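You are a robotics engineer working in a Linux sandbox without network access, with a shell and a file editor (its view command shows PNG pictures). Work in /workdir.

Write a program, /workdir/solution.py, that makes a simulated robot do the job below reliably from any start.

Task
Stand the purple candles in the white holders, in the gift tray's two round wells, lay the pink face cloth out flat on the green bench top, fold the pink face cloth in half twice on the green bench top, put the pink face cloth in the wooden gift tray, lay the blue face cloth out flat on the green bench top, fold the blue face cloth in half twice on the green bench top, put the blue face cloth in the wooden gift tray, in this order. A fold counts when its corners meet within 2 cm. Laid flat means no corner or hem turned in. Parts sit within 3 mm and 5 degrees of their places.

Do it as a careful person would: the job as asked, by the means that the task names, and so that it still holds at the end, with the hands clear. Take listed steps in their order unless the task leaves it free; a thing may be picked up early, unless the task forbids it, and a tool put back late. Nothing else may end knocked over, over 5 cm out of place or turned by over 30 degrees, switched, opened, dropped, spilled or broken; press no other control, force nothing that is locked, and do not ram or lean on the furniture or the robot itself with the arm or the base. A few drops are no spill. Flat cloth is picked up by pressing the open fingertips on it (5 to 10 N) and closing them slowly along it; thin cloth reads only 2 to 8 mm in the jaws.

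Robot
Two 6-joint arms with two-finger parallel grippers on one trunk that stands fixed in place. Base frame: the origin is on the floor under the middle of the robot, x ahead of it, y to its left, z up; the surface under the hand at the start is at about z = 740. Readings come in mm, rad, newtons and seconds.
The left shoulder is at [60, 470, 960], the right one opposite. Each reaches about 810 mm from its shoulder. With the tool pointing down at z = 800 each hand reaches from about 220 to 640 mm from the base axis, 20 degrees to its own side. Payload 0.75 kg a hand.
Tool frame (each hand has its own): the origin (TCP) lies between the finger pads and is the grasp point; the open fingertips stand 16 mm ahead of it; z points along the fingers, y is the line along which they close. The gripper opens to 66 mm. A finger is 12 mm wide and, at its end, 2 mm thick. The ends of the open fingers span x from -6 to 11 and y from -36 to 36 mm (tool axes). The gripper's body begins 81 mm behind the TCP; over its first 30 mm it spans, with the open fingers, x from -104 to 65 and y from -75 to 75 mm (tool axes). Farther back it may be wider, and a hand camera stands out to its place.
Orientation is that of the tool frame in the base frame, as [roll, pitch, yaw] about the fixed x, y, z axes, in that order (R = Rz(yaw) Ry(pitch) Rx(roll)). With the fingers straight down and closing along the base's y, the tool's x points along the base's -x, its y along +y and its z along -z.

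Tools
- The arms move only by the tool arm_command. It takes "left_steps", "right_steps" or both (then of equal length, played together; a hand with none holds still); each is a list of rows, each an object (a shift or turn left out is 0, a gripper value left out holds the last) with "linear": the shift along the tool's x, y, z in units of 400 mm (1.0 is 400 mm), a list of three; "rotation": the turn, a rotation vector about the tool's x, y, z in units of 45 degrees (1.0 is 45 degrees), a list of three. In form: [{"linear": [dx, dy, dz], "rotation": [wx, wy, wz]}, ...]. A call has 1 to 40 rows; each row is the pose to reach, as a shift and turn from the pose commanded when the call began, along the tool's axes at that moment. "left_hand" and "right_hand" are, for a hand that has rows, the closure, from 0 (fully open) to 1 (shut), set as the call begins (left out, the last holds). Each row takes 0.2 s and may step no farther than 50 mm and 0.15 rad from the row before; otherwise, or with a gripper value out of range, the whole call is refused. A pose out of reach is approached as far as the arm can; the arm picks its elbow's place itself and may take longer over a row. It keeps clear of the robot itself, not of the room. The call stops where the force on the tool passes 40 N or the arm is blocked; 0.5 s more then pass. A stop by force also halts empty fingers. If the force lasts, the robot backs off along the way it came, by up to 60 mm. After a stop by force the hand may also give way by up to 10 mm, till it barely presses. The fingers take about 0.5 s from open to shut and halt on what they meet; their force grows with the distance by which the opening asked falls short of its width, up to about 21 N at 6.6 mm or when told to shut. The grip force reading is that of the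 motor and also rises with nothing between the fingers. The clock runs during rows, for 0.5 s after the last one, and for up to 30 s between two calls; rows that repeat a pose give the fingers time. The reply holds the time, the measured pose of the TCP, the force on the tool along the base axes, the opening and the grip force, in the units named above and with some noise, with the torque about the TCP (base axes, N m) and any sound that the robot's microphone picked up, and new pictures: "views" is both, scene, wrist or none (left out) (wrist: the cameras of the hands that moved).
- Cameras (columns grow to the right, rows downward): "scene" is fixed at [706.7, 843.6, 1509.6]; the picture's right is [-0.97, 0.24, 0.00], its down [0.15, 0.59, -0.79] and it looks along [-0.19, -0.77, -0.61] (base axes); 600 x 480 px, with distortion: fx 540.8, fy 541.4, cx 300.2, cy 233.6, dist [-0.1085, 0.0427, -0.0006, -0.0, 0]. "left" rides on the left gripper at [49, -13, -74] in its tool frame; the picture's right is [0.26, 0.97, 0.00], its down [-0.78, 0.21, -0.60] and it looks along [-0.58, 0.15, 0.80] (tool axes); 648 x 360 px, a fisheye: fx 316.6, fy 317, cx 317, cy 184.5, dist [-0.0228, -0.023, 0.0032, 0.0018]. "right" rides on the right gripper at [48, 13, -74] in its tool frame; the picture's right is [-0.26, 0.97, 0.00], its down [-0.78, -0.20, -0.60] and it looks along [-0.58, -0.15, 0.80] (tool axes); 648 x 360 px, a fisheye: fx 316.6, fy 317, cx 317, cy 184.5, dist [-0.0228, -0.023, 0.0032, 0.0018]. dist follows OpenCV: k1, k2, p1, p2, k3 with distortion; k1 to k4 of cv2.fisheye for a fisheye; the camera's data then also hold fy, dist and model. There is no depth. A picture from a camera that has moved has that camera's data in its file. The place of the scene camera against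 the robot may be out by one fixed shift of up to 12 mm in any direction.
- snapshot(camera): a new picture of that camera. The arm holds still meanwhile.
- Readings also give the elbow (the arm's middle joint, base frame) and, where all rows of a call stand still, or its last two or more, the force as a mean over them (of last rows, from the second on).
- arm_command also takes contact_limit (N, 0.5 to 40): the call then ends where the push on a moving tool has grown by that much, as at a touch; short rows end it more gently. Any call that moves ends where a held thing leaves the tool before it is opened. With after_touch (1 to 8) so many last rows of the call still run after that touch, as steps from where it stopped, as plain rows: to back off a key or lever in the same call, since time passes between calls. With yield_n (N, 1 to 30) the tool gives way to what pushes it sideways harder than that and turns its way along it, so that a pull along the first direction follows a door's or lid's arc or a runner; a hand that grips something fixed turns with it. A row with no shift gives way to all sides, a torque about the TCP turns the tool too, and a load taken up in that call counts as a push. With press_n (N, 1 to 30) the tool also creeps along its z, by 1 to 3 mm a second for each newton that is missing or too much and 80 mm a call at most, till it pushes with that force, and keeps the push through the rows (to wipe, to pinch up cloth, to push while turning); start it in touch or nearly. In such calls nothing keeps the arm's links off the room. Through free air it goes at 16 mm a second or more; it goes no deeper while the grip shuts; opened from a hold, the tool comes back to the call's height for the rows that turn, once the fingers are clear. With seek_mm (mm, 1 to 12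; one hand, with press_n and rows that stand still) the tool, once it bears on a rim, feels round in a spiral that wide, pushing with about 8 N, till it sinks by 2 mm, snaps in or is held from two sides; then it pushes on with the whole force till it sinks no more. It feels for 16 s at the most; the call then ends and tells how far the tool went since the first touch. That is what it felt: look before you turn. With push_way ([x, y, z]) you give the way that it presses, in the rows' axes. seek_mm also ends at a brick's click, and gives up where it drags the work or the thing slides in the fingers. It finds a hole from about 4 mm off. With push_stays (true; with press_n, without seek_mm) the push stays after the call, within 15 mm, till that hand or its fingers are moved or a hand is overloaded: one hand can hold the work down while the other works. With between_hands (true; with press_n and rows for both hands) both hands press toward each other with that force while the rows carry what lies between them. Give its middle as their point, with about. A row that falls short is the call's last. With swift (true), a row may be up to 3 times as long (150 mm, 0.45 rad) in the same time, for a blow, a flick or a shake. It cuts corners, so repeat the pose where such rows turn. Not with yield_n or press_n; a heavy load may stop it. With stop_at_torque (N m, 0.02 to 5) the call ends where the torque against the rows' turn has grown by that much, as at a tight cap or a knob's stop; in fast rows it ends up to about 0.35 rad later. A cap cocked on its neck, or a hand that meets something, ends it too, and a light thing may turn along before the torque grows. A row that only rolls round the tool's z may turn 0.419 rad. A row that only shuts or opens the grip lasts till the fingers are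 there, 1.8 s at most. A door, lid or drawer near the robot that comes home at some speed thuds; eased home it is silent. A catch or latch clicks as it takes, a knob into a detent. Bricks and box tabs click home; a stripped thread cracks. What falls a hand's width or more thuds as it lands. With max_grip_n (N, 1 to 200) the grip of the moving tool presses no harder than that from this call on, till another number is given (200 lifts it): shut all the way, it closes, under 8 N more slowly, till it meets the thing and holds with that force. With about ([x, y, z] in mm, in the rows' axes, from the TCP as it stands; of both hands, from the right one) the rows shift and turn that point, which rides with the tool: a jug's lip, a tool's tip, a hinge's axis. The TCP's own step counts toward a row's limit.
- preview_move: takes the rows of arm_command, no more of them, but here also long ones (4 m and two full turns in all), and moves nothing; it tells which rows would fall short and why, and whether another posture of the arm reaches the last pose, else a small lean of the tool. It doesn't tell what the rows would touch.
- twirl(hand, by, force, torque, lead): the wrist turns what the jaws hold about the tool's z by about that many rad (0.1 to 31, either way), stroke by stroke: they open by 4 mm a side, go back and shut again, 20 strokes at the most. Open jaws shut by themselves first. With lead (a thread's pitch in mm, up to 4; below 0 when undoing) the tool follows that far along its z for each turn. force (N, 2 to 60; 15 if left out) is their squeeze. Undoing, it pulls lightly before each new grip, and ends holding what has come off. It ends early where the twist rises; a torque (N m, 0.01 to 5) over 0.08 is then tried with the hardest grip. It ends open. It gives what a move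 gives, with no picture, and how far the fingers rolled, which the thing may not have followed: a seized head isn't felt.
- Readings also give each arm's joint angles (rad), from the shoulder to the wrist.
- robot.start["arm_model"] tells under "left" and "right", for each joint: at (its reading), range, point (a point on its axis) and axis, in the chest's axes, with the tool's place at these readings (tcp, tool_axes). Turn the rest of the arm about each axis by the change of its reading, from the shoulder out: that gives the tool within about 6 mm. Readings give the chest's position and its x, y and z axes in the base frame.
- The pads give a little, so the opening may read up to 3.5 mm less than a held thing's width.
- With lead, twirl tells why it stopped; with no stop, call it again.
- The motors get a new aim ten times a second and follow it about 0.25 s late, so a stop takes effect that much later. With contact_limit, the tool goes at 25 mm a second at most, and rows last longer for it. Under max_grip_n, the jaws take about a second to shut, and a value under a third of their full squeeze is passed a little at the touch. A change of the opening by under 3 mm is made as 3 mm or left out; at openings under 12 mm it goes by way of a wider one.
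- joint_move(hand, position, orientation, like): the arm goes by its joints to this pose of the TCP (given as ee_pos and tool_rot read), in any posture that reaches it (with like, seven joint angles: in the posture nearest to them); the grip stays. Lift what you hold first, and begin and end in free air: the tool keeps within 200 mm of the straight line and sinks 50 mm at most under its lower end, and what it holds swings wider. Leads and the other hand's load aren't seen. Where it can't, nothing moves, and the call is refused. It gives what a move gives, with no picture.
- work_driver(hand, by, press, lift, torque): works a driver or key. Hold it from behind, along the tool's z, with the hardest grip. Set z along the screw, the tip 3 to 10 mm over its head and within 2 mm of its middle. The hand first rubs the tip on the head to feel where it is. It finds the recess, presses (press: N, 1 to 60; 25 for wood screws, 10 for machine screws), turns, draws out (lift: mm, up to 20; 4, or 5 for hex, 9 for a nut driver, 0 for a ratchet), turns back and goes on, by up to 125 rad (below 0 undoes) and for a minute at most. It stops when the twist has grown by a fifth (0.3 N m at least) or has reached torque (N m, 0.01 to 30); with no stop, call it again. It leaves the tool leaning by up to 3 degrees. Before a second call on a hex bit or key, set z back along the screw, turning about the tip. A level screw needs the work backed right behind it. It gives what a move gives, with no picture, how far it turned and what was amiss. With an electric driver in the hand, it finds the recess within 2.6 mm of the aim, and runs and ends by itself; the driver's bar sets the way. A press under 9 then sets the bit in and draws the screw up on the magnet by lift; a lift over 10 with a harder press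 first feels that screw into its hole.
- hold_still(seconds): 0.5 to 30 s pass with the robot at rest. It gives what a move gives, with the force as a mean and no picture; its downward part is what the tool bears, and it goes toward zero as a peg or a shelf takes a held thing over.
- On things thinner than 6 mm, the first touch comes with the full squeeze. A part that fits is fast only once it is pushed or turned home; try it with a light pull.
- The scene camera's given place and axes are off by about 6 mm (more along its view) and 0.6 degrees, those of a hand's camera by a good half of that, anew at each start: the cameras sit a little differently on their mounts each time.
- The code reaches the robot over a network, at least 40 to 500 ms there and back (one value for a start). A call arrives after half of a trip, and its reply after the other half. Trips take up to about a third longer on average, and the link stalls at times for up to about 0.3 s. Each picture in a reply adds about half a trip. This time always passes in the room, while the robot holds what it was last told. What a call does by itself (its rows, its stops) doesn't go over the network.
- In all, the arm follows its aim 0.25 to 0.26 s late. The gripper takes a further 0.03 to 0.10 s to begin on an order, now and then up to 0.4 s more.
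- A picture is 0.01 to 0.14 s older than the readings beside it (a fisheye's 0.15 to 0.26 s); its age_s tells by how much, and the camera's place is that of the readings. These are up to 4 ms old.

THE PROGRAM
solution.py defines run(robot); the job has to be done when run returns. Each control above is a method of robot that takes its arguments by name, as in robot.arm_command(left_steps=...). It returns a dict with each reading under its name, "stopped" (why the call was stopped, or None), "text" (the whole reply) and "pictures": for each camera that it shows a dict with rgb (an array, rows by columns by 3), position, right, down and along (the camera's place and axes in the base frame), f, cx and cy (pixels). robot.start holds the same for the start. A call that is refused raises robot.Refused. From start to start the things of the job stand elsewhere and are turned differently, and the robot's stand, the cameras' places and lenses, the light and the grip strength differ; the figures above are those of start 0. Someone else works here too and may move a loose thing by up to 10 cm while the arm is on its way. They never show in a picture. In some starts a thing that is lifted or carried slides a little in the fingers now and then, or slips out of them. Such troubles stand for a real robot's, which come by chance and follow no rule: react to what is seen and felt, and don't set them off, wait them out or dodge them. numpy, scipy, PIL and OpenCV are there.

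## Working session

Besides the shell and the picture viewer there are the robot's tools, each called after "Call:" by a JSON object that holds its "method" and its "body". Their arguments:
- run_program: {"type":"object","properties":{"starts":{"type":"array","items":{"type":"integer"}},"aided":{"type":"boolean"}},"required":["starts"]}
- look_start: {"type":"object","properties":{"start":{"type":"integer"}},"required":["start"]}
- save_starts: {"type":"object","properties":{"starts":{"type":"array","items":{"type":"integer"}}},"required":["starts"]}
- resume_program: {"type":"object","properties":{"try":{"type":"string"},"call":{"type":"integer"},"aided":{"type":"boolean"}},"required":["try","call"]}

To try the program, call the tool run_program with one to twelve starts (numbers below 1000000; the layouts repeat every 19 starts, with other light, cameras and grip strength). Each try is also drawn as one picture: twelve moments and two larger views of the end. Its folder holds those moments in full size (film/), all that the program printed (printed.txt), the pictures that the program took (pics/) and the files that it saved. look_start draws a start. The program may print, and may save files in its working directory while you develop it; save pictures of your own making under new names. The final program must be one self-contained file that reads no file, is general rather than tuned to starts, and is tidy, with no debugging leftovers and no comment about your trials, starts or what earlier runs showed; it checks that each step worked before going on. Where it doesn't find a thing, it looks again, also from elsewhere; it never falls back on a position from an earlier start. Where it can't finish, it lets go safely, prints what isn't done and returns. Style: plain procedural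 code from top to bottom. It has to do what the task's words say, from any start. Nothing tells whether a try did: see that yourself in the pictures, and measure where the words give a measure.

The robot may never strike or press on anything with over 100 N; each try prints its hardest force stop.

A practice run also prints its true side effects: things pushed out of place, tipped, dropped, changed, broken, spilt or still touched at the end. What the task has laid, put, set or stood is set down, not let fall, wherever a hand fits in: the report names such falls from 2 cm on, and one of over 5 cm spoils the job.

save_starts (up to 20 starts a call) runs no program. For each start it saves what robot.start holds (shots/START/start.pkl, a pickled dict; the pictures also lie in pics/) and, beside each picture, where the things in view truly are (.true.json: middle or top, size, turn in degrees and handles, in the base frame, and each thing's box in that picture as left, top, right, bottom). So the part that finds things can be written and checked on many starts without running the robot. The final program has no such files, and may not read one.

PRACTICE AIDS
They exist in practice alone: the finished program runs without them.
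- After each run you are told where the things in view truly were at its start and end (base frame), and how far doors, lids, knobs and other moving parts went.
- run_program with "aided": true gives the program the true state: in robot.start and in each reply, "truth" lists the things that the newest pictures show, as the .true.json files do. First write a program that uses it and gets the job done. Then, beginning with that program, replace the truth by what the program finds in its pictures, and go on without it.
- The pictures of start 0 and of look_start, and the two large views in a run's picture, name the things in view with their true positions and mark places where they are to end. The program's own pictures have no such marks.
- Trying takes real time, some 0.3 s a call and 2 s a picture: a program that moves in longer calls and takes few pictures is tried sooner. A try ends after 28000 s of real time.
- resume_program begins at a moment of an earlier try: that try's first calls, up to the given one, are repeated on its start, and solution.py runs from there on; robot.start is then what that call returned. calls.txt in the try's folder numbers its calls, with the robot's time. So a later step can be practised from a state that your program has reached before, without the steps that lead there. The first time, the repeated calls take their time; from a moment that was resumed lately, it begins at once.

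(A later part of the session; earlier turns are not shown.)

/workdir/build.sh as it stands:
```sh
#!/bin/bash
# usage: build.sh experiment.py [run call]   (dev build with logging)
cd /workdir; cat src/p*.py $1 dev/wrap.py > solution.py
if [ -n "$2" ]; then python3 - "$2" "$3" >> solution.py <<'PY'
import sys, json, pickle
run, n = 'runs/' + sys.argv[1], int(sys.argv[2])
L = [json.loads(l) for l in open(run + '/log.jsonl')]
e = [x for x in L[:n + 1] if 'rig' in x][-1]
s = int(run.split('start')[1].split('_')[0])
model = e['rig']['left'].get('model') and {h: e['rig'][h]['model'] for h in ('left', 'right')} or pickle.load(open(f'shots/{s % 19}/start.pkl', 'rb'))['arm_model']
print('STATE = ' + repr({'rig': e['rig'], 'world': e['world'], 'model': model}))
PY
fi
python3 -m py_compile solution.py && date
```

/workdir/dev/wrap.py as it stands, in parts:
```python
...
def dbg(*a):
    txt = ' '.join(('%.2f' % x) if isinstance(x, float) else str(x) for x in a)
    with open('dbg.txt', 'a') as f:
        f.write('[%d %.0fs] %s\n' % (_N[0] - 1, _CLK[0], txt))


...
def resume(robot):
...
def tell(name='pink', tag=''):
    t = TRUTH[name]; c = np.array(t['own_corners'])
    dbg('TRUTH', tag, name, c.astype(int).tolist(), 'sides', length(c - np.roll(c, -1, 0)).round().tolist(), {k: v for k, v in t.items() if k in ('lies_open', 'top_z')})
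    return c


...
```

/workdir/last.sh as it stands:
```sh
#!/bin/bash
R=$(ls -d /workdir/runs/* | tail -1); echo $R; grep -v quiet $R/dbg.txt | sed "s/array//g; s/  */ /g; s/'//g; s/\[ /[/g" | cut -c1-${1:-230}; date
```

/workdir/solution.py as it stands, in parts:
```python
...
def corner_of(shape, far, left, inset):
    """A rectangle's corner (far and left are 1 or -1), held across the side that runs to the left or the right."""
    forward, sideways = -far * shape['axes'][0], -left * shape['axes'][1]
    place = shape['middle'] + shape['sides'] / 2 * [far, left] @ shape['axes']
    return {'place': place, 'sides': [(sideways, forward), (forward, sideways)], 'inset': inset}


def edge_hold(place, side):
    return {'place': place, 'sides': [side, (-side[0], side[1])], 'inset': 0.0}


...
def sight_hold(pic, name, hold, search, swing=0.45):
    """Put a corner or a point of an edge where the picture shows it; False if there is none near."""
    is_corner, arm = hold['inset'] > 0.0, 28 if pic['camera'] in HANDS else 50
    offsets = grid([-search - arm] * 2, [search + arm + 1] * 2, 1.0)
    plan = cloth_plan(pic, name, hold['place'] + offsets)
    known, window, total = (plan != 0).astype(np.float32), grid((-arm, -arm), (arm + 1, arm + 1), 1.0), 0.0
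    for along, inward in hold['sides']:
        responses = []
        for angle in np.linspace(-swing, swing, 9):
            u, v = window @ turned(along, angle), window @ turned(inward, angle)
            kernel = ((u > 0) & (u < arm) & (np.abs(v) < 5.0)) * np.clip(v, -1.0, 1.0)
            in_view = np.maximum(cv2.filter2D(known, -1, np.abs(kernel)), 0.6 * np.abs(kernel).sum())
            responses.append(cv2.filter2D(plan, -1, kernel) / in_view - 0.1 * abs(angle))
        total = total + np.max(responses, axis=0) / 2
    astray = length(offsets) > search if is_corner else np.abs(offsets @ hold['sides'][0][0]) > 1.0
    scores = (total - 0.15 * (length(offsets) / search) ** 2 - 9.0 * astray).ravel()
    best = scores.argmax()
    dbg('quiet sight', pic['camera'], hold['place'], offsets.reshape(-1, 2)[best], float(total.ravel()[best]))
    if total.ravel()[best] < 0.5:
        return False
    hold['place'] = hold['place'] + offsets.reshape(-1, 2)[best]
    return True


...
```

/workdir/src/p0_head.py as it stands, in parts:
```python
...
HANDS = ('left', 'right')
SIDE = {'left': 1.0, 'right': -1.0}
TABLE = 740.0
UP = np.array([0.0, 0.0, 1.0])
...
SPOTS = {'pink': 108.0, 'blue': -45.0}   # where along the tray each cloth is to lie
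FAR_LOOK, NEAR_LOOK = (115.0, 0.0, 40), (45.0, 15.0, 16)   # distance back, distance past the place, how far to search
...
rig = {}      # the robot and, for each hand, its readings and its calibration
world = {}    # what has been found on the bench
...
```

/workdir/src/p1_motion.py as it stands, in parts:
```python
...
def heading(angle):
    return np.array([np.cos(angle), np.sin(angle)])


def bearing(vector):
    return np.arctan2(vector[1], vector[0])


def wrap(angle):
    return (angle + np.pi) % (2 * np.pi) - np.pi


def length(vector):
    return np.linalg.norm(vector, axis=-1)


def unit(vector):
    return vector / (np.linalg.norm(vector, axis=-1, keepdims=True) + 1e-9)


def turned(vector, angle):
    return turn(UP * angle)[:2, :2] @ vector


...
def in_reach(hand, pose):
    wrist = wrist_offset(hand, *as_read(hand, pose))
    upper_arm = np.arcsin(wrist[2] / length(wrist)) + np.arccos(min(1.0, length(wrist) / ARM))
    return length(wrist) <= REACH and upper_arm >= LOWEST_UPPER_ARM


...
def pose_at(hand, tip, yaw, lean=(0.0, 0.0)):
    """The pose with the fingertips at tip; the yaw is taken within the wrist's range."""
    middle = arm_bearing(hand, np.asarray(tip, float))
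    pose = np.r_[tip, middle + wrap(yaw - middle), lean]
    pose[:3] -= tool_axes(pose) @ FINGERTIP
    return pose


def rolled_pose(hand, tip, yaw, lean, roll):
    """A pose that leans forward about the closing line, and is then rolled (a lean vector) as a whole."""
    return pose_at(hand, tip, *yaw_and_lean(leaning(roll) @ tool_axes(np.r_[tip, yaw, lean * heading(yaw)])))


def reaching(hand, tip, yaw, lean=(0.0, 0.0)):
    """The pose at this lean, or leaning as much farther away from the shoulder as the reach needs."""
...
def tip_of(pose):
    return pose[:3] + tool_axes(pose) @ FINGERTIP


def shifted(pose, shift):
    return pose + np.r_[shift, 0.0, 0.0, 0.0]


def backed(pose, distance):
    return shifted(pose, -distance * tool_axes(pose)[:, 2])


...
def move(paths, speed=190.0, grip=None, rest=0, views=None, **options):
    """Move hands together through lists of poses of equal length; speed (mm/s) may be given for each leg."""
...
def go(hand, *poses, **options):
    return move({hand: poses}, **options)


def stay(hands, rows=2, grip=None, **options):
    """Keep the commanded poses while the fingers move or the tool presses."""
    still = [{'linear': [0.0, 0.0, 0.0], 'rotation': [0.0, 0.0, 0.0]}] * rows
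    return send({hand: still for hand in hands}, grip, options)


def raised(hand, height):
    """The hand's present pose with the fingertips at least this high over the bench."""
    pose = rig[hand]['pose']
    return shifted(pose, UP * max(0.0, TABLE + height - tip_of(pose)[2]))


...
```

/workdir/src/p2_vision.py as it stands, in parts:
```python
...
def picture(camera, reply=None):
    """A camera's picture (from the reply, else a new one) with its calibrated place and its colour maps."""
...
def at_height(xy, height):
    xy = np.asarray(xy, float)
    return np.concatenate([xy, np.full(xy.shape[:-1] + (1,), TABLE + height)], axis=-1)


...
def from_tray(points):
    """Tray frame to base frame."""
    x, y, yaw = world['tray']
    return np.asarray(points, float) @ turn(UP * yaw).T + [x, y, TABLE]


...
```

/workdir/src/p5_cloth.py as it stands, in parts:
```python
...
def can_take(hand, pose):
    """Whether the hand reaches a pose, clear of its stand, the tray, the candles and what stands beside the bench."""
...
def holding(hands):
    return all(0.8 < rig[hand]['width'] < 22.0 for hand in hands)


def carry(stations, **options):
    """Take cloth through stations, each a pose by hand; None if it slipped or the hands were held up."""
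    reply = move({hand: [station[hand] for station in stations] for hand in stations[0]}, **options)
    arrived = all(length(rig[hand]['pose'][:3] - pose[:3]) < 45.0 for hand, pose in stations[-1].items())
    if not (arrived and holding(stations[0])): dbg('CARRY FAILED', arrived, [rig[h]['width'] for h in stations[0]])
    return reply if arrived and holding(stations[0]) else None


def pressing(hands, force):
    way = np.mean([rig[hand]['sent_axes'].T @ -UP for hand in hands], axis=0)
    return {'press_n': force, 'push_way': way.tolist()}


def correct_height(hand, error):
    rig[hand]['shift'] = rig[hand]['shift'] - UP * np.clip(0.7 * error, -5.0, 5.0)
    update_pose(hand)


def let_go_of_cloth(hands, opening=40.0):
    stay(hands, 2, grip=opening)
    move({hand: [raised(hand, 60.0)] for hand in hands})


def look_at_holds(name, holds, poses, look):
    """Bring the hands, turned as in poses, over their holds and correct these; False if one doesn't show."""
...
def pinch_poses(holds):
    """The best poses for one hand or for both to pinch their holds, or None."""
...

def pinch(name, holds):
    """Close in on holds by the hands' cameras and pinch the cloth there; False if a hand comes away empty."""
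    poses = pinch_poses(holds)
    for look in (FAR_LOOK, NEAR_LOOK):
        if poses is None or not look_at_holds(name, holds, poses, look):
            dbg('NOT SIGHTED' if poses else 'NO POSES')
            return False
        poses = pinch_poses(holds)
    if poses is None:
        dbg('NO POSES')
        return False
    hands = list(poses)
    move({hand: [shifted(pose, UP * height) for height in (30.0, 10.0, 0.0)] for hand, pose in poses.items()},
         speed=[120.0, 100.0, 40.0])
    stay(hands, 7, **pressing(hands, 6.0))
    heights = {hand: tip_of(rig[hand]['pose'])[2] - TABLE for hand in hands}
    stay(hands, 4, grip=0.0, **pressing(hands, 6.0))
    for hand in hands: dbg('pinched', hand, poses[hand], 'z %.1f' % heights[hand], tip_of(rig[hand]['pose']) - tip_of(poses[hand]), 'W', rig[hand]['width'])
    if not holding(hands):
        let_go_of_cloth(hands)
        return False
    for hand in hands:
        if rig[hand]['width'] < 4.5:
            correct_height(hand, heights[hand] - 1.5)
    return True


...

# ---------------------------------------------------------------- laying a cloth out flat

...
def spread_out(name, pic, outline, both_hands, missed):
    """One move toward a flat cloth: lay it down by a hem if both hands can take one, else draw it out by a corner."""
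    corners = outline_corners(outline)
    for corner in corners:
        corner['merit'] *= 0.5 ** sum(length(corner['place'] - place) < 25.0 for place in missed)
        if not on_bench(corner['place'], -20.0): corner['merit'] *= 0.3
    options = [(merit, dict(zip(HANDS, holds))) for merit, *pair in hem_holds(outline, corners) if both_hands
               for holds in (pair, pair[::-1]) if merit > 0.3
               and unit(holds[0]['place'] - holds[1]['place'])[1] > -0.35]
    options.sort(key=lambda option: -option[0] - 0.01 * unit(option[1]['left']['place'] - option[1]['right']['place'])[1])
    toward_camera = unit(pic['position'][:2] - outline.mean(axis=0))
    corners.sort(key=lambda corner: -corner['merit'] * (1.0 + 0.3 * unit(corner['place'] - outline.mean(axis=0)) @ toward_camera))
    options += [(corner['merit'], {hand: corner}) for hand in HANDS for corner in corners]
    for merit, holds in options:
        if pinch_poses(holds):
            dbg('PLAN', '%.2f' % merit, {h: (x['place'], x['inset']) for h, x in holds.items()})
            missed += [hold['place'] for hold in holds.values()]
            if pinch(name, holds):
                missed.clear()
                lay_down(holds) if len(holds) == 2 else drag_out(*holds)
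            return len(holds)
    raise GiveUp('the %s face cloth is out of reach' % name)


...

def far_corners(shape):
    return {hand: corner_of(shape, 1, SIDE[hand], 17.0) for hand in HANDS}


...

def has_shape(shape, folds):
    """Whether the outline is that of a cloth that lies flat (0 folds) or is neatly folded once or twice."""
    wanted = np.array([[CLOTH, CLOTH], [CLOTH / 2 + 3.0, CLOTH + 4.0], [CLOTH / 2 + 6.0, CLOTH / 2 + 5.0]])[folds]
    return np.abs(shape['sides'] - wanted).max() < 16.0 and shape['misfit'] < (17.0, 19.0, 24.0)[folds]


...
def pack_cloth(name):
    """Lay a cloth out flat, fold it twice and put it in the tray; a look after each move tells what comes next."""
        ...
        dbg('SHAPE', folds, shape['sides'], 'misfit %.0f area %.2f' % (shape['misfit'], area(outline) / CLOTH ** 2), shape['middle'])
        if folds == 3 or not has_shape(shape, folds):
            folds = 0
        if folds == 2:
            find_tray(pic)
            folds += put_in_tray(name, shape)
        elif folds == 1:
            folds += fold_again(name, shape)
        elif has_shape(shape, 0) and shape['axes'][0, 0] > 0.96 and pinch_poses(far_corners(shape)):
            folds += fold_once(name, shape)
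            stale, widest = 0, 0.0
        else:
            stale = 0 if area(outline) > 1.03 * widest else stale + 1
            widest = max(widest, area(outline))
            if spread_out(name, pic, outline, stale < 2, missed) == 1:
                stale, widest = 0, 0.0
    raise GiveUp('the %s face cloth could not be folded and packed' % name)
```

View /workdir/view/a.png

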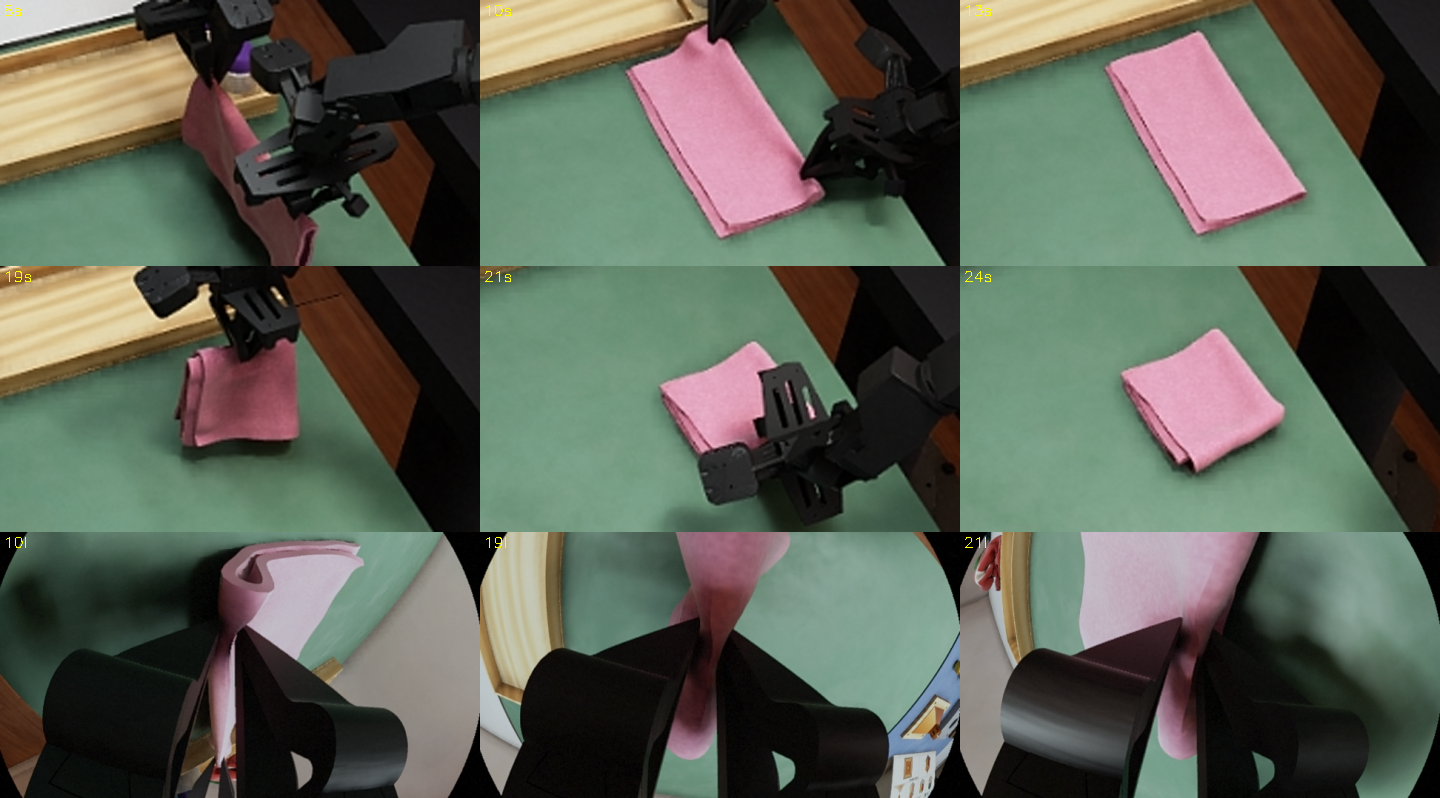

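```bash
cd /workdir && python3 - <<'E'
import cv2, numpy as np
ims=[]
for n in (19,21,24):
    im=cv2.imread(f'runs/025_start2/n{n:03d}_scene.png')
    f=cv2.GaussianBlur(im,(0,0),2).astype(float)+8; m=(f[...,2]>1.15*f[...,1])&(f[...,0]>1.02*f[...,1])&(f[...,1]>60)
    k,lab,st,ce=cv2.connectedComponentsWithStats(m.astype(np.uint8)); cx,cy=ce[1+st[1:,4].argmax()].astype(int)
    ims.append(cv2.resize(im[cy-45:cy+45,cx-48:cx+48],None,fx=5,fy=5,interpolation=cv2.INTER_LANCZOS4))
cv2.imwrite('view/a.png',np.hstack(ims))
E
ls runs/025_start2/film | head -20
```

```text
00_279s.png
01_284s.png
02_286s.png
03_286s.png
04_304s.png
05_310s.png
06_319s.png
07_335s.png
08_340s.png
09_340s.png
10_346s.png
11_346s.png
```

View /workdir/view/a.png

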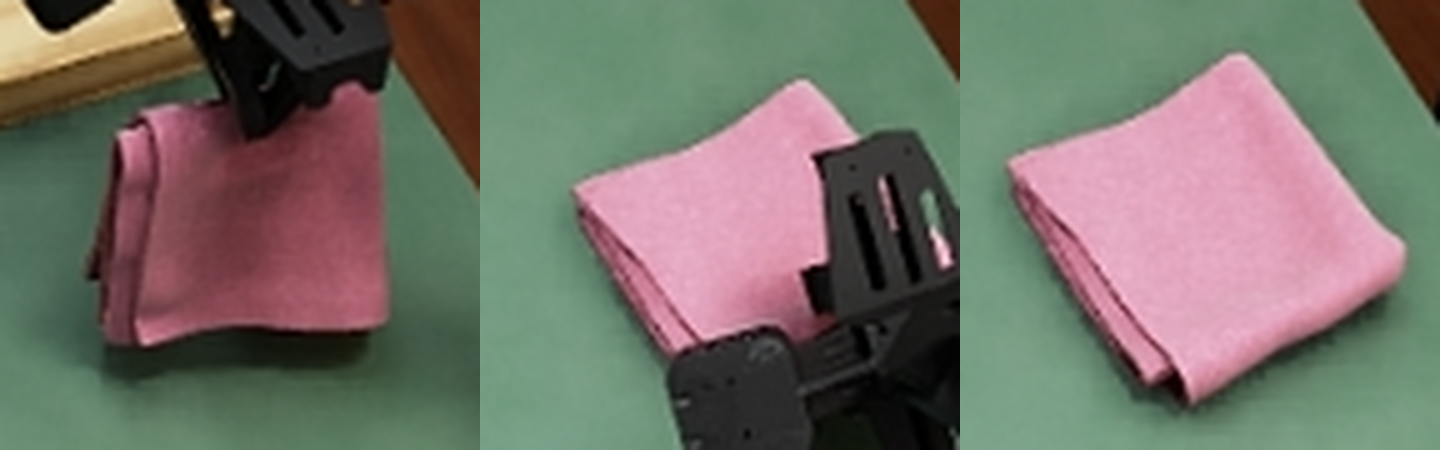

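```bash
cd /workdir && cp dev/x.py dev/x_mid.py && cat > dev/x.py <<'E'
MOVES = 7


def edge_grip(hand, edge, steps, force, lean=0.0):
    along, inward = edge['sides'][0]

    def jaws(depth, roll, opening):
        middle = at_height(edge['place'] + depth * inward, 0.0) + opening / 2 * np.r_[np.cos(roll) * inward, np.sin(roll)]
        return rolled_pose(hand, middle, bearing(along), lean, roll * inward)

    look_at_holds('pink', {hand: edge}, {hand: jaws(*steps[0])}, NEAR_LOOK)
    start = jaws(*steps[0])
    go(hand, *(shifted(start, UP * height) for height in (25.0, 10.0, 0.0)), speed=[120.0, 100.0, 40.0], grip=steps[0][2])
    stay([hand], 6, **pressing([hand], force))
    lowest = tip_of(rig[hand]['pose'])[2] - abs(rig[hand]['axes'][2, 1]) * rig[hand]['width'] / 2 - TABLE
    rel('pressed z %.1f' % lowest)
    for step in steps[1:]:
        go(hand, jaws(*step), speed=25.0, grip=step[2], rest=1, **pressing([hand], force))
    stay([hand], 4, grip=0.0, **pressing([hand], force))
    rel('shut')


def rel(tag):
    c = np.array(TRUTH['pink']['own_corners']); t = tip_of(rig['left']['pose'])
    dbg(tag, 'W', rig['left']['width'], 'tip', t, 'bottom', c[2] - t, 'top', c[3] - t, 'tail', c[1] - t, c[0] - t)


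def run(robot):
    resume(robot)
    hand = 'left'
    for steps, force in (([(-12.0, 0.14, 44.0)], 7.0), ([(-8.0, 0.17, 40.0), (4.0, 0.25, 28.0), (13.0, 0.4, 19.0), (19.0, 0.65, 13.0)], 6.0),
                         ([(-10.0, 0.12, 54.0)], 7.0), ([(-10.0, 0.25, 36.0), (2.0, 0.4, 25.0), (10.0, 0.7, 18.0)], 5.0)):
        c = np.array(TRUTH['pink']['own_corners'])
        edge = edge_hold(np.array([c[2][0] + 40.0, max(c[2][1], c[3][1])]), (np.array([1.0, 0.0]), np.array([0.0, -1.0])))
        look_at_holds('pink', {hand: edge}, {hand: pose_at(hand, at_height(edge['place'], 0.0), 0.0)}, (70.0, 0.0, 30))
        dbg('---', steps, force)
        edge_grip(hand, edge, steps, force)
        t = tip_of(rig[hand]['pose'])[:2]
        go(hand, pose_at(hand, at_height(t + [0, 25.0], 22.0), 0.0, [0, -0.3]), speed=80.0, rest=1, views='wrist'); rel('taut')
        go(hand, pose_at(hand, at_height(t + [0, -60.0], 90.0), 0.0, [0, 0.3]), speed=100.0, rest=1, views='wrist'); rel('up')
        go(hand, pose_at(hand, at_height(t + [0, 30.0], 14.0), 0.0, [0, -0.6]), speed=100.0, rest=1)
        stay([hand], 2, grip=30.0)
        go(hand, pose_at(hand, at_height(t + [0, 75.0], 70.0), 0.0, [0, -0.3]), speed=100.0, rest=1); rel('free')
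E
./build.sh dev/x.py 016_start2 11
```

```text
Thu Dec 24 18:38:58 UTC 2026
```

Call:
{"method": "resume_program", "body": {"try": "016_start2", "call": 156, "aided": true}}

```text
start 2: the program ran to its end; ended at 403 s after 46 calls; force stops 0; side effects: none; picture: runs/026_start2/film.png
truly, at the start (base frame, mm): white votive holder middle [308.0, 42.0, 764.0], turned 18.0 degrees; purple votive candle middle [405.0, 85.0, 774.0], turned -106.0 degrees; white votive holder middle [488.0, 143.0, 764.0], turned 86.0 degrees; purple votive candle middle [314.0, 142.0, 774.0], turned -60.0 degrees; pink face cloth middle [415.0, 354.0, 757.0], its own corners [[428.0, 440.0, 743.0], [383.0, 326.0, 743.0], [424.0, 343.0, 773.0], [509.0, 442.0, 743.0]], 39% lying open; green bench top top [599.0, 95.0, 740.0], turned -90.0 degrees; wooden gift tray top [526.0, -190.0, 745.0], turned -90.0 degrees; blue face cloth middle [601.0, 400.0, 767.0], its own corners [[591.0, 471.0, 743.0], [598.0, 367.0, 743.0], [560.0, 294.0, 743.0], [654.0, 396.0, 772.0]], 20% lying open; wooden gift tray middle [494.0, -190.0, 757.0], turned -90.0 degrees
truly, at the end (base frame, mm): white votive holder middle [334.0, -228.0, 769.0], turned -46.0 degrees; purple votive candle middle [335.0, -229.0, 785.0], turned -170.0 degrees; white votive holder middle [333.0, -144.0, 769.0], turned 6.0 degrees; purple votive candle middle [333.0, -145.0, 785.0], turned -126.0 degrees; pink face cloth middle [349.0, 229.0, 747.0], its own corners [[280.0, 115.0, 754.0], [271.0, 106.0, 746.0], [300.0, 360.0, 743.0], [310.0, 367.0, 747.0]], 52% lying open; green bench top top [599.0, 95.0, 740.0], turned -90.0 degrees; wooden gift tray top [530.0, -188.0, 745.0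], turned -90.0 degrees; blue face cloth middle [601.0, 400.0, 767.0], its own corners [[591.0, 471.0, 743.0], [598.0, 367.0, 743.0], [560.0, 294.0, 743.0], [654.0, 396.0, 772.0]], 20% lying open; lantern knob middle [359.0, 590.0, 754.0], turned 90.0 degrees; cream pillar candle middle [359.0, 665.0, 778.0], turned -90.0 degrees; lantern roof middle [519.0, 655.0, 776.0], turned -90.0 degrees; brass candle cup middle [359.0, 745.0, 756.0], turned -90.0 degrees; red t-shirt middle [505.0, -538.0, 771.0], its own corners (two of the hem, then the upper outer ends) [[434.0, -540.0, 741.0], [496.0, -539.0, 742.0], [534.0, -634.0, 741.0], [447.0, -458.0, 746.0]], the middle of its top edge [588.0, -536.0, 743.0], 19% lying open; wooden gift tray middle [498.0, -188.0, 757.0], turned -90.0 degrees
real 494 s
```

```bash
cd /workdir && ./last.sh 200
```

```text
/workdir/runs/026_start2
[2 316s] --- [(-12.0, 0.14, 44.0)] 7.00
[5 321s] pressed z -1.1 W 44.60 tip [332.9 175. 742. ] bottom [-39.9 9. 9. ] top [-33.9 6. 16. ] tail [-29.9 -247. 4. ] [-21.9 -243. 12. ]
[6 324s] shut W 9.20 tip [331.7 172.3 743. ] bottom [-34.7 6.7 10. ] top [-27.7 10.7 20. ] tail [-36.7 -228.3 3. ] [-28.7 -225.3 11. ]
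[7 325s] taut W 7.50 tip [332.4 198.9 760.6] bottom [-34.4 5.1 7.4] top [-28.4 11.1 20.4] tail [-49.4 -226.9 -14.6] [-40.4 -224.9 -6.6]
[8 328s] up W 4.70 tip [332.8 111.1 828. ] bottom [-36.8 5.9 -0. ] top [-31.8 -15.1 22. ] tail [-49.8 -137.1 -82. ] [-40.8 -135.1 -74. ]
[11 333s] free W 30.30 tip [331.2 244.6 813.1] bottom [-34.2 -8.6 -70.1] top [-28.2 -7.6 -54.1] tail [-49.2 -259.6 -67.1] [-40.2 -257.6 -59.1]
[12 335s] --- [(-8.0, 0.17, 40.0), (4.0, 0.25, 28.0), (13.0, 0.4, 19.0), (19.0, 0.65, 13.0)] 6.00
[15 341s] pressed z -0.7 W 40.00 tip [339.2 220. 742.8] bottom [-41.2 15. 0.2] top [-35.2 16. 17.2] tail [-57.2 -235. 3.2] [-48.2 -233. 11.2]
[19 352s] shut W 6.90 tip [339.4 210.6 744.1] bottom [-31.4 30.4 1.9] top [-32.4 23.4 24.9] tail [-58.4 -221.6 1.9] [-49.4 -218.6 9.9]
[20 354s] taut W 6.10 tip [334.3 233.8 756.6] bottom [-32.3 25.2 9.4] top [-33.3 8.2 31.4] tail [-56.3 -221.8 -10.6] [-47.3 -218.8 -2.6]
[21 356s] up W 6.00 tip [340.3 150.9 827.4] bottom [-39.3 8.1 18.6] top [-36.3 -13.9 25.6] tail [-62.3 -138.9 -81.4] [-53.3 -135.9 -73.4]
[24 362s] free W 30.20 tip [340.6 283. 813.7] bottom [-36.6 -6. -70.7] top [-33.6 -5. -57.7] tail [-66.6 -259. -67.7] [-57.6 -256. -59.7]
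[25 364s] --- [(-10.0, 0.12, 54.0)] 7.00
[28 369s] pressed z -0.6 W 54.10 tip [341.3 257.4 742.6] bottom [-37.3 19.6 0.4] top [-33.3 20.6 13.4] tail [-67.3 -233.4 3.4] [-58.3 -230.4 11.4]
[29 371s] shut W 6.20 tip [340.5 254.4 744.1] bottom [-25.5 22.6 16.9] top [-29.5 14.6 21.9] tail [-69.5 -211.4 1.9] [-60.5 -207.4 9.9]
[30 373s] taut W 5.20 tip [343.1 282.1 761.8] bottom [-29.1 22.9 12.2] top [-30.1 16.9 16.2] tail [-71.1 -205.1 -15.8] [-62.1 -201.1 -7.8]
[31 375s] up W 4.70 tip [339.7 194.7 827.4] bottom [-36.7 7.3 15.6] top [-33.7 2.3 17.6] tail [-67.7 -117.7 -81.4] [-58.7 -113.7 -73.4]
[34 380s] free W 29.60 tip [344.1 327.5 814.1] bottom [-40.1 1.5 -71.1] top [-32.1 4.5 -63.1] tail [-71.1 -250.5 -68.1] [-62.1 -246.5 -60.1]
[35 382s] --- [(-10.0, 0.25, 36.0), (2.0, 0.4, 25.0), (10.0, 0.7, 18.0)] 5.00
[38 388s] pressed z 0.2 W 35.40 tip [344.1 314.7 744.6] bottom [-41.1 13.3 -1.6] top [-33.1 17.3 4.4] tail [-71.1 -237.7 1.4] [-62.1 -233.7 9.4]
[41 393s] shut W 8.70 tip [344.2 306.3 746.3] bottom [-39.2 23.7 -3.3] top [-29.2 22.7 2.7] tail [-72.2 -226.3 -0.3] [-62.2 -220.3 7.7]
[42 395s] taut W 9.10 tip [344.3 329. 763.8] bottom [-41.3 17. 5.2] top [-30.3 17. 12.2] tail [-72.3 -229. -17.8] [-63.3 -222. -9.8]
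[43 397s] up W 9.20 tip [347.5 250.5 827.2] bottom [-44.5 6.5 8.8] top [-33.5 2.5 17.8] tail [-75.5 -150.5 -81.2] [-66.5 -143.5 -73.2]
[46 403s] free W 29.60 tip [344.3 380.8 813.1] bottom [-44.3 -20.8 -70.1] top [-34.3 -13.8 -66.1] tail [-73.3 -274.8 -67.1] [-64.3 -265.8 -59.1]
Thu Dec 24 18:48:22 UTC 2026
```

```bash
cd /workdir && python3 - <<'E'
import cv2, numpy as np
ims=[]
for n in (7,20,30,42,8,21,31,43):
    im=cv2.imread(f'runs/026_start2/n{n:03d}_left.png'); im=np.clip(255*(im/255.)**0.7,0,255).astype(np.uint8)
    im=cv2.resize(im[0:230,190:450],None,fx=1.4,fy=1.4,interpolation=cv2.INTER_CUBIC); cv2.putText(im,str(n),(3,15),0,.5,(0,255,255),1); ims.append(im)
cv2.imwrite('view/a.png',np.vstack([np.hstack(ims[:4]),np.hstack(ims[4:])]))
E
```

```text
(no output)
```

View /workdir/view/a.png

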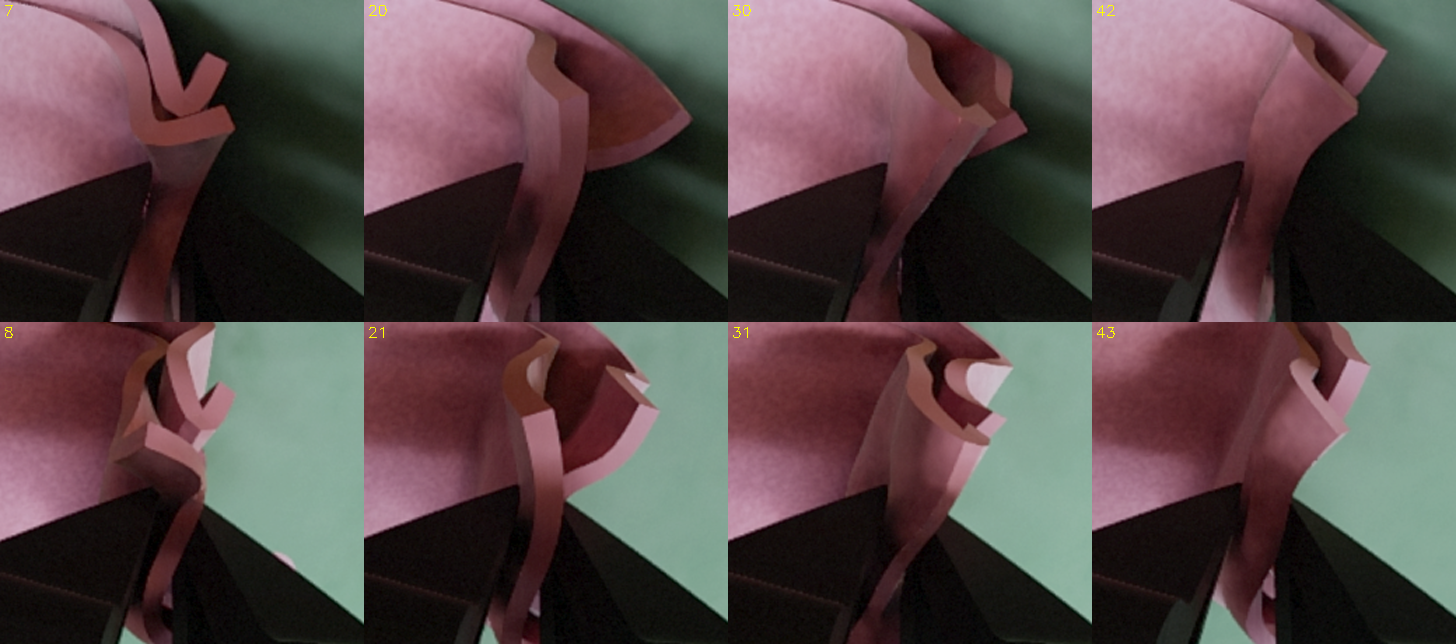

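```bash
cd /workdir && python3 - <<'E'
import re
s=open('src/p5_cloth.py').read()
a=s.index('def pinch(name, holds):'); b=s.index('# ---------------------------------------------------------------- laying a cloth out flat')
s=s[:a]+'''def close_in(name, holds):
    """Correct holds by the hands' cameras, from afar and from near; the poses that pinch them, or None."""
    for look in (FAR_LOOK, NEAR_LOOK):
        poses = pinch_poses(holds)
        if poses is None or not look_at_holds(name, holds, poses, look):
            dbg('NOT SIGHTED' if poses else 'NO POSES')
            return None
    return pinch_poses(holds)


def touch_down(poses, opening, force):
    """Press the open fingertips on the bench or the cloth; gives the height of each hand's lower fingertip."""
    hands = list(poses)
    move({hand: [raised(hand, 32.0)] + [shifted(pose, UP * height) for height in (28.0, 11.0, 0.0)]
          for hand, pose in poses.items()}, speed=[120.0, 140.0, 100.0, 40.0], grip=opening)
    stay(hands, 6, **pressing(hands, force))
    return {hand: tip_of(rig[hand]['pose'])[2] - abs(rig[hand]['axes'][2, 1]) * opening / 2 - TABLE for hand in hands}


def pinch(poses, opening):
    """Pinch up cloth; False if a hand comes away empty."""
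    if poses is None:
        return False
    hands, heights = list(poses), touch_down(poses, opening, 6.5)
    stay(hands, 4, grip=0.0, **pressing(hands, 6.5))
    for hand in hands: dbg('pinched', hand, poses[hand], 'z %.1f' % heights[hand], tip_of(rig[hand]['pose']) - tip_of(poses[hand]), 'W', rig[hand]['width'])
    if not holding(hands):
        let_go_of_cloth(hands)
        return False
    for hand in hands:
        correct_height(hand, 0.6 * (heights[hand] - 2.0))
    return True


def scoop(hand, name, corner, lean, depth, thickness):
    """Grip all layers of a folded cloth's side edge near a far corner; False if the hand comes away empty.

    The upper finger pins the layers at a depth from the edge while the lower one slides under them.
    """
    inward, forward = corner['sides'][0][0], -corner['sides'][0][1]
    view = {hand: rolled_pose(hand, at_height(corner['place'], 0.0), bearing(forward), lean, 0.45 * inward)}
    if not all(look_at_holds(name, {hand: corner}, view, look) for look in (FAR_LOOK, NEAR_LOOK)):
        return False
    edge = edge_hold(corner['place'] - corner['inset'] * forward, (forward, inward))

    def jaws(share):
        lower, upper = at_height(edge['place'] + share * depth * inward, 0.0), at_height(edge['place'] + depth * inward, thickness)
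        roll = np.arctan2(thickness, (1.0 - share) * depth)
        return rolled_pose(hand, (lower + upper) / 2, bearing(forward), lean, roll * inward), length(upper - lower)

    if not look_at_holds(name, {hand: edge}, {hand: jaws(0.0)[0]}, NEAR_LOOK):
        return False
    pose, opening = jaws(-0.25)
    lowest = touch_down({hand: pose}, opening, 5.5)[hand]
    correct_height(hand, lowest)
    for share in (0.12, 0.4, 0.6):
        pose, opening = jaws(share)
        go(hand, pose, speed=25.0, grip=opening, rest=1, **pressing([hand], 5.5))
    stay([hand], 4, grip=0.0, **pressing([hand], 5.5))
    dbg('scooped', hand, 'z %.1f depth %.1f' % (lowest, (tip_of(rig[hand]['pose'])[:2] - edge['place']) @ inward), 'W', rig[hand]['width'], 'lean %.2f' % lean)
    return holding([hand])


'''+s[b:]
s=s.replace("np.clip(0.7 * error, -5.0, 5.0)","np.clip(error, -5.0, 5.0)")
s=s.replace('''            if pinch(name, holds):
                missed.clear()''','''            if pinch(close_in(name, holds), 30.0):
                missed.clear()''')
a=s.index('def far_corners(shape):'); b=s.index('def has_shape(shape, folds):')
s=s[:a]+'''def near_corners(shape):
    return {hand: corner_of(shape, -1, SIDE[hand], 32.0) for hand in HANDS}


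def fold_once(name, shape):
    """Lift the cloth by its middle line with both hands and lay it down doubled; False if that went wrong."""
    holds = near_corners(shape)
    if close_in(name, holds) is None:
        return False
    for hold in holds.values():
        hold['place'] = hold['place'] + (shape['sides'][0] / 2 - 5.0) * shape['axes'][0]
    if not pinch(pinch_poses(holds), 52.0):
        return False
    spacing = length(tip_of(rig['left']['pose']) - tip_of(rig['right']['pose']))

    def station(x, height, roll, across):
        return {hand: reaching(hand, at_height([x, across + SIDE[hand] * spacing / 2], height), -SIDE[hand] * np.pi / 2,
                               np.array([roll, -SIDE[hand] * 0.22])) for hand in HANDS}

    way = [(520.0, 135.0, 0.1), (470.0, 102.0, 0.15), (418.0, 70.0, 0.25), (370.0, 40.0, 0.35), (328.0, 20.0, 0.35)]
    across = next((y for y in np.arange(shape['middle'][1], 130.0, 10.0)
                   if all(can_take(*entry) for step in way for entry in station(*step, y).items())), 130.0)
    dbg('across', across)
    if not (carry([{hand: raised(hand, 138.0) for hand in HANDS}, station(*way[0], across)], speed=130.0, rest=2)
            and carry([station(*step, across) for step in way[1:]], speed=120.0)):
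        return False
    dbg('fold 1 W', [rig[h]['width'] for h in HANDS])
    stay(HANDS, 2, grip=30.0)
    move({hand: [shifted(backed(rig[hand]['pose'], 35.0), UP * height) for height in (0.0, 30.0)] for hand in HANDS}, speed=120.0)
    return True


def fold_again(name, shape):
    """Draw the strip to the left and turn its left half over like a page; False if that went wrong."""
    hand, lean, corner = 'left', 0.2, corner_of(shape, 1, 1, 52.0)
    scene_error = -corner['place']
    if not scoop(hand, name, corner, lean, 31.0, 7.0):
        return False
    scene_error += corner['place']
    tip = tip_of(rig[hand]['pose'])[:2]
    inset, span = (corner['place'] - tip) @ shape['axes'][0], shape['sides'][1] - 36.0

    def page(place, height, roll, axis):
        return {hand: rolled_pose(hand, at_height(place, height), bearing(axis) - np.pi / 2, lean, roll * axis)}

    nearest = next(y for y in np.arange(0.0, 400.0, 5.0)
                   if in_reach(hand, page([tip[0], y], 25.0, 0.7, np.array([0.0, 1.0]))[hand]))
    start, tail = np.array([tip[0], max(nearest + span - 15.0, tip[1] + 20.0)]), tip - span * shape['axes'][1]
    for place in np.linspace(tip, start, 10):
        tail = place - span * unit(place - tail)
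    axis = unit(start - tail)
    reply = carry([{hand: shifted(rig[hand]['pose'], UP * 14.0)}, page(start, 20.0, -0.45, axis)], speed=120.0, rest=1, views='both')
    if reply is None:
        return False
    forward = turned(axis, -np.pi / 2)
    corner = {'place': tail + inset * forward - scene_error, 'sides': [(-forward, axis), (axis, -forward)], 'inset': inset}
    if sight_hold(picture('scene', reply), name, corner, 35, 0.2):
        tail = corner['place'] + scene_error - inset * forward
    axis = unit(start - tail)
    forward = turned(axis, -np.pi / 2)
    edge = edge_hold(tail - 12.0 * forward, (forward, axis))
    tell(name, 'dragged')
    dbg('tail', tail, 'inset %.1f' % inset, 'scene error', scene_error, 'gather %.1f' % (shape['sides'][1] - length(tip_of(rig[hand]['pose'])[:2] - tail)), 'W', rig[hand]['width'], 'tip', tip_of(rig[hand]['pose']))

    def station(share, height, roll):
        end = tail + ((edge['place'] - tail) @ axis + 22.0) * axis
        return page(start + share * (end - start), height, roll, axis)

    arc = [(0.06, 42.0, -0.3), (0.25, 78.0, -0.1), (0.5, 92.0, 0.3), (0.66, 84.0, 0.6), (0.8, 62.0, 0.7)]
    reply = carry([station(*step) for step in arc], speed=120.0, rest=2, views='wrist')
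    if reply is None:
        return False
    sight_hold(picture(hand, reply), name, edge, 22, 0.15)
    if carry([station(0.94, 39.0, 0.7), station(1.0, 25.0, 0.7)], speed=60.0, rest=1) is None:
        return False
    dbg('fold 2 at', tip_of(rig[hand]['pose']), tip_of(rig[hand]['pose']) - tip_of(station(1.0, 25.0, 0.7)[hand]), 'W', rig[hand]['width'], 'edge', edge['place'])
    stay([hand], 2, grip=26.0)
    go(hand, station(1.12, 45.0, 0.6)[hand], station(1.17, 85.0, 0.4)[hand], speed=80.0)
    return True


def put_in_tray(name, shape):
    """Carry the folded cloth by its open edge and lay it in the tray; False if it didn't get there."""
    hand, yaw, corner = 'right', world['tray'][2], corner_of(shape, 1, -1, 52.0)
    way = [(40.0, 165.0, 0.7), (35.0, 115.0, 0.65), (0.0, 75.0, 0.6), (-20.0, 45.0, 0.6), (-28.0, 22.0, 0.6)]

    def station(across, height, roll, lean):
        tip = from_tray([SPOTS[name] + shape['sides'][0] / 2 - corner['inset'], across, height])
        return rolled_pose(hand, tip, yaw, lean, roll * heading(yaw + np.pi / 2))

    def reaches(lean):
        grasp = rolled_pose(hand, at_height(corner['place'] + [-corner['inset'], 25.0], 5.0), 0.0, lean, np.array([0.0, 0.4]))
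        return all(in_reach(hand, pose) for pose in [grasp] + [station(*step, lean) for step in way])

    lean = next(filter(reaches, np.arange(0.0, 0.7, 0.05)), 0.7)
    if not scoop(hand, name, corner, lean, 38.0, 17.0):
        return False
    pose = rig[hand]['pose']
    carry([{hand: shifted(pose, UP * 35.0)}], speed=100.0, rest=1, views='both'); tell(name, 'lifted')
    if not carry([{hand: shifted(pose, [0.0, -10.0, 150.0])}, {hand: station(*way[0], lean)}], speed=120.0, rest=2, views='both'):
        return False
    dbg('over tray W', rig[hand]['width']); tell(name, 'over')
    if not carry([{hand: station(*step, lean)} for step in way[1:]], speed=80.0, rest=1, views='wrist'):
        return False
    stay([hand], 2, grip=34.0)
    go(hand, station(-50.0, 48.0, 0.55, lean), station(-66.0, 100.0, 0.4, lean), speed=80.0)
    return True


'''+s[b:]
s=s.replace("pinch_poses(far_corners(shape))","pinch_poses(near_corners(shape))")
open('src/p5_cloth.py','w').write(s)
h=open('src/p0_head.py').read()
h=re.sub(r"SCOOP = .*\n","MOVES = 20                               # the most moves spent on one cloth\n",h)
open('src/p0_head.py','w').write(h)
w=open('dev/wrap.py').read()
w=w.replace("""    t = TRUTH[name]; c = np.array(t['own_corners'])
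    dbg('TRUTH', tag, name, c.astype(int).tolist(), 'sides', length(c - np.roll(c, -1, 0)).round().tolist(), {k: v for k, v in t.items() if k in ('lies_open', 'top_z')})""",
"""    if name not in TRUTH: return
    t = TRUTH[name]; c = np.array(t['own_corners'])
    dbg('TRUTH', tag, name, ' '.join('%d,%d,%d' % (p[0], p[1], p[2] - 740) for p in c), 'sides', length((c - np.roll(c, -1, 0))[:, :2]).round().astype(int).tolist(),
        'spread %d' % length(c[:, None, :2] - c[:, :2]).max(), 'open', t.get('lies_open'), 'top %d' % (t.get('top_z', 740) - 740))""")
open('dev/wrap.py','w').write(w)
E
cat > dev/x.py <<'E'
MOVES = 4


def run(robot):
    resume(robot)
    pack_cloth('pink')
E
./build.sh dev/x.py 012_start2 14
```

```text
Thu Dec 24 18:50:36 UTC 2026
```

Call:
{"method": "resume_program", "body": {"try": "012_start2", "call": 145, "aided": true}}

```text
start 2: the program ran to its end; ended at 393 s after 42 calls; force stops 0; side effects: none; picture: runs/027_start2/film.png
truly, at the start (base frame, mm): white votive holder middle [308.0, 42.0, 764.0], turned 18.0 degrees; purple votive candle middle [405.0, 85.0, 774.0], turned -106.0 degrees; white votive holder middle [488.0, 143.0, 764.0], turned 86.0 degrees; purple votive candle middle [314.0, 142.0, 774.0], turned -60.0 degrees; pink face cloth middle [415.0, 354.0, 757.0], its own corners [[428.0, 440.0, 743.0], [383.0, 326.0, 743.0], [424.0, 343.0, 773.0], [509.0, 442.0, 743.0]], 39% lying open; green bench top top [599.0, 95.0, 740.0], turned -90.0 degrees; wooden gift tray top [526.0, -190.0, 745.0], turned -90.0 degrees; blue face cloth middle [601.0, 400.0, 767.0], its own corners [[591.0, 471.0, 743.0], [598.0, 367.0, 743.0], [560.0, 294.0, 743.0], [654.0, 396.0, 772.0]], 20% lying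 open; wooden gift tray middle [494.0, -190.0, 757.0], turned -90.0 degrees
truly, at the end (base frame, mm): white votive holder middle [334.0, -228.0, 769.0], turned -46.0 degrees; purple votive candle middle [335.0, -229.0, 785.0], turned -170.0 degrees; white votive holder middle [333.0, -144.0, 769.0], turned 6.0 degrees; purple votive candle middle [333.0, -145.0, 785.0], turned -127.0 degrees; pink face cloth middle [619.0, -193.0, 759.0], its own corners [[689.0, -244.0, 748.0], [670.0, -251.0, 749.0], [669.0, -235.0, 774.0], [685.0, -250.0, 754.0]], 27% lying open; green bench top top [599.0, 95.0, 740.0], turned -90.0 degrees; wooden gift tray top [530.0, -188.0, 745.0], turned -90.0 degrees; blue face cloth middle [601.0, 400.0, 767.0], its own corners [[591.0, 471.0, 743.0], [598.0, 367.0, 743.0], [560.0, 294.0, 743.0], [654.0, 396.0, 772.0]], 20% lying open; lantern knob middle [359.0, 590.0, 754.0], turned 90.0 degrees; cream pillar candle middle [359.0, 665.0, 778.0], turned -90.0 degrees; red t-shirt middle [505.0, -538.0, 771.0], its own corners (two of the hem, then the upper outer ends) [[434.0, -540.0, 741.0], [496.0, -539.0, 742.0], [534.0, -634.0, 741.0], [447.0, -458.0, 746.0]], the middle of its top edge [588.0, -536.0, 743.0], 19% lying open; brass candle cup middle [359.0, 745.0, 756.0], turned -90.0 degrees; lantern roof middle [519.0, 655.0, 776.0], turned -90.0 degrees; wooden gift tray middle [498.0, -188.0, 757.0], turned -90.0 degrees
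real 476 s
```

```bash
cd /workdir && ./last.sh 200; grep quiet $(ls -d runs/* | tail -1)/dbg.txt | sed "s/array//g; s/  */ /g; s/quiet sight//"
```

```text
/workdir/runs/027_start2
[2 286s] TRUTH folds 0 pink 545,-62,3 287,-75,6 280,182,12 530,192,10 sides [258, 257, 250, 254] spread 361 open 1.00 top 12
[2 286s] SHAPE 0 [258.5 259.7] misfit 9 area 1.01 [415.6 57.1]
[7 306s] pinched left [410. 148.7 756.3 -1.5 0. -0.2] z 7.4 [2.8 -2.1 7.4] W 6.90
[7 306s] pinched right [414.2 -36.6 756.3 1.6 -0. 0.2] z 2.8 [1.2 2.2 2.7] W 7.50
[7 306s] across 57.11
[9 312s] fold 1 W [6.6, 6.8]
[12 321s] TRUTH folds 1 pink 440,-62,3 418,-68,3 409,190,3 426,192,8 sides [23, 258, 17, 254] spread 260 open 0.54 top 21
[12 321s] SHAPE 1 [138.7 258.4] misfit 12 area 0.53 [374.1 56.5]
[21 339s] scooped left z 1.9 depth 29.6 W 3.60 lean 0.20
[22 342s] TRUTH dragged pink 428,66,3 407,61,3 406,319,3 424,320,12 sides [22, 258, 18, 254] spread 259 open 0.53 top 25
[22 342s] tail [375.6 63. ] inset 49.1 scene error [-10. -1.] gather 19.9 W 3.50 tip [375.4 301.6 748.1]
[24 348s] fold 2 at [378.2 84.4 763.8] [1.9 0.5 -1.2] W 3.00 edge [362.6 62.4]
[27 356s] TRUTH folds 2 pink 428,65,3 406,61,3 408,89,22 426,67,13 sides [22, 28, 28, 3] spread 31 open 0.28 top 39
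[27 356s] SHAPE 2 [145.4 133.2] misfit 10 area 0.28 [363.1 122.5]
[27 356s] tray [126] [500.7 -192.7 -0. ] -1.12 -0.10
[36 375s] scooped right z -1.7 depth 35.2 W 8.20 lean 0.15
[37 376s] TRUTH lifted pink 430,69,12 405,72,12 408,81,34 428,68,25 sides [25, 9, 24, 2] spread 25 open 0.26 top 41
[38 382s] over tray W 7.80
[38 382s] TRUTH over pink 683,-167,169 658,-164,169 663,-148,191 683,-162,187 sides [25, 17, 24, 5] spread 27 open 0.14 top 191
[42 393s] TRUTH folds 3 pink 689,-244,8 670,-251,9 669,-235,34 685,-250,14 sides [20, 16, 22, 7] spread 21 open 0.27 top 45
[42 393s] in tray [138.5 146.2] misfit 22 [14.3 -8.1]
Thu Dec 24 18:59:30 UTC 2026
[3 291s]  left [281.7 182.1] [-1. -7.] 0.92
[3 291s]  right [291.2 -77.4] [-2. 3.] 0.96
[4 294s]  left [280.7 175.1] [1. 0.] 0.92
[4 294s]  right [289.2 -74.4] [-1. 2.] 0.97
[13 324s]  left [441.9 186.5] [-11. -3.] 0.86
[14 326s]  left [430.9 183.5] [1. 2.] 0.96
[15 328s]  left [379.9 184.9] [-1. 3.] 0.96
[22 342s]  scene [443.7 76.3] [ -9. -12.] 0.85
[23 346s]  left [363.6 63.4] [-1. -1.] 0.54
[28 360s]  right [436.9 57.2] [-12. 6.] 0.85
[29 362s]  right [424.9 63.2] [3. 2.] 0.86
[30 364s]  right [375.9 64.3] [ 1. -4.] 0.97
```

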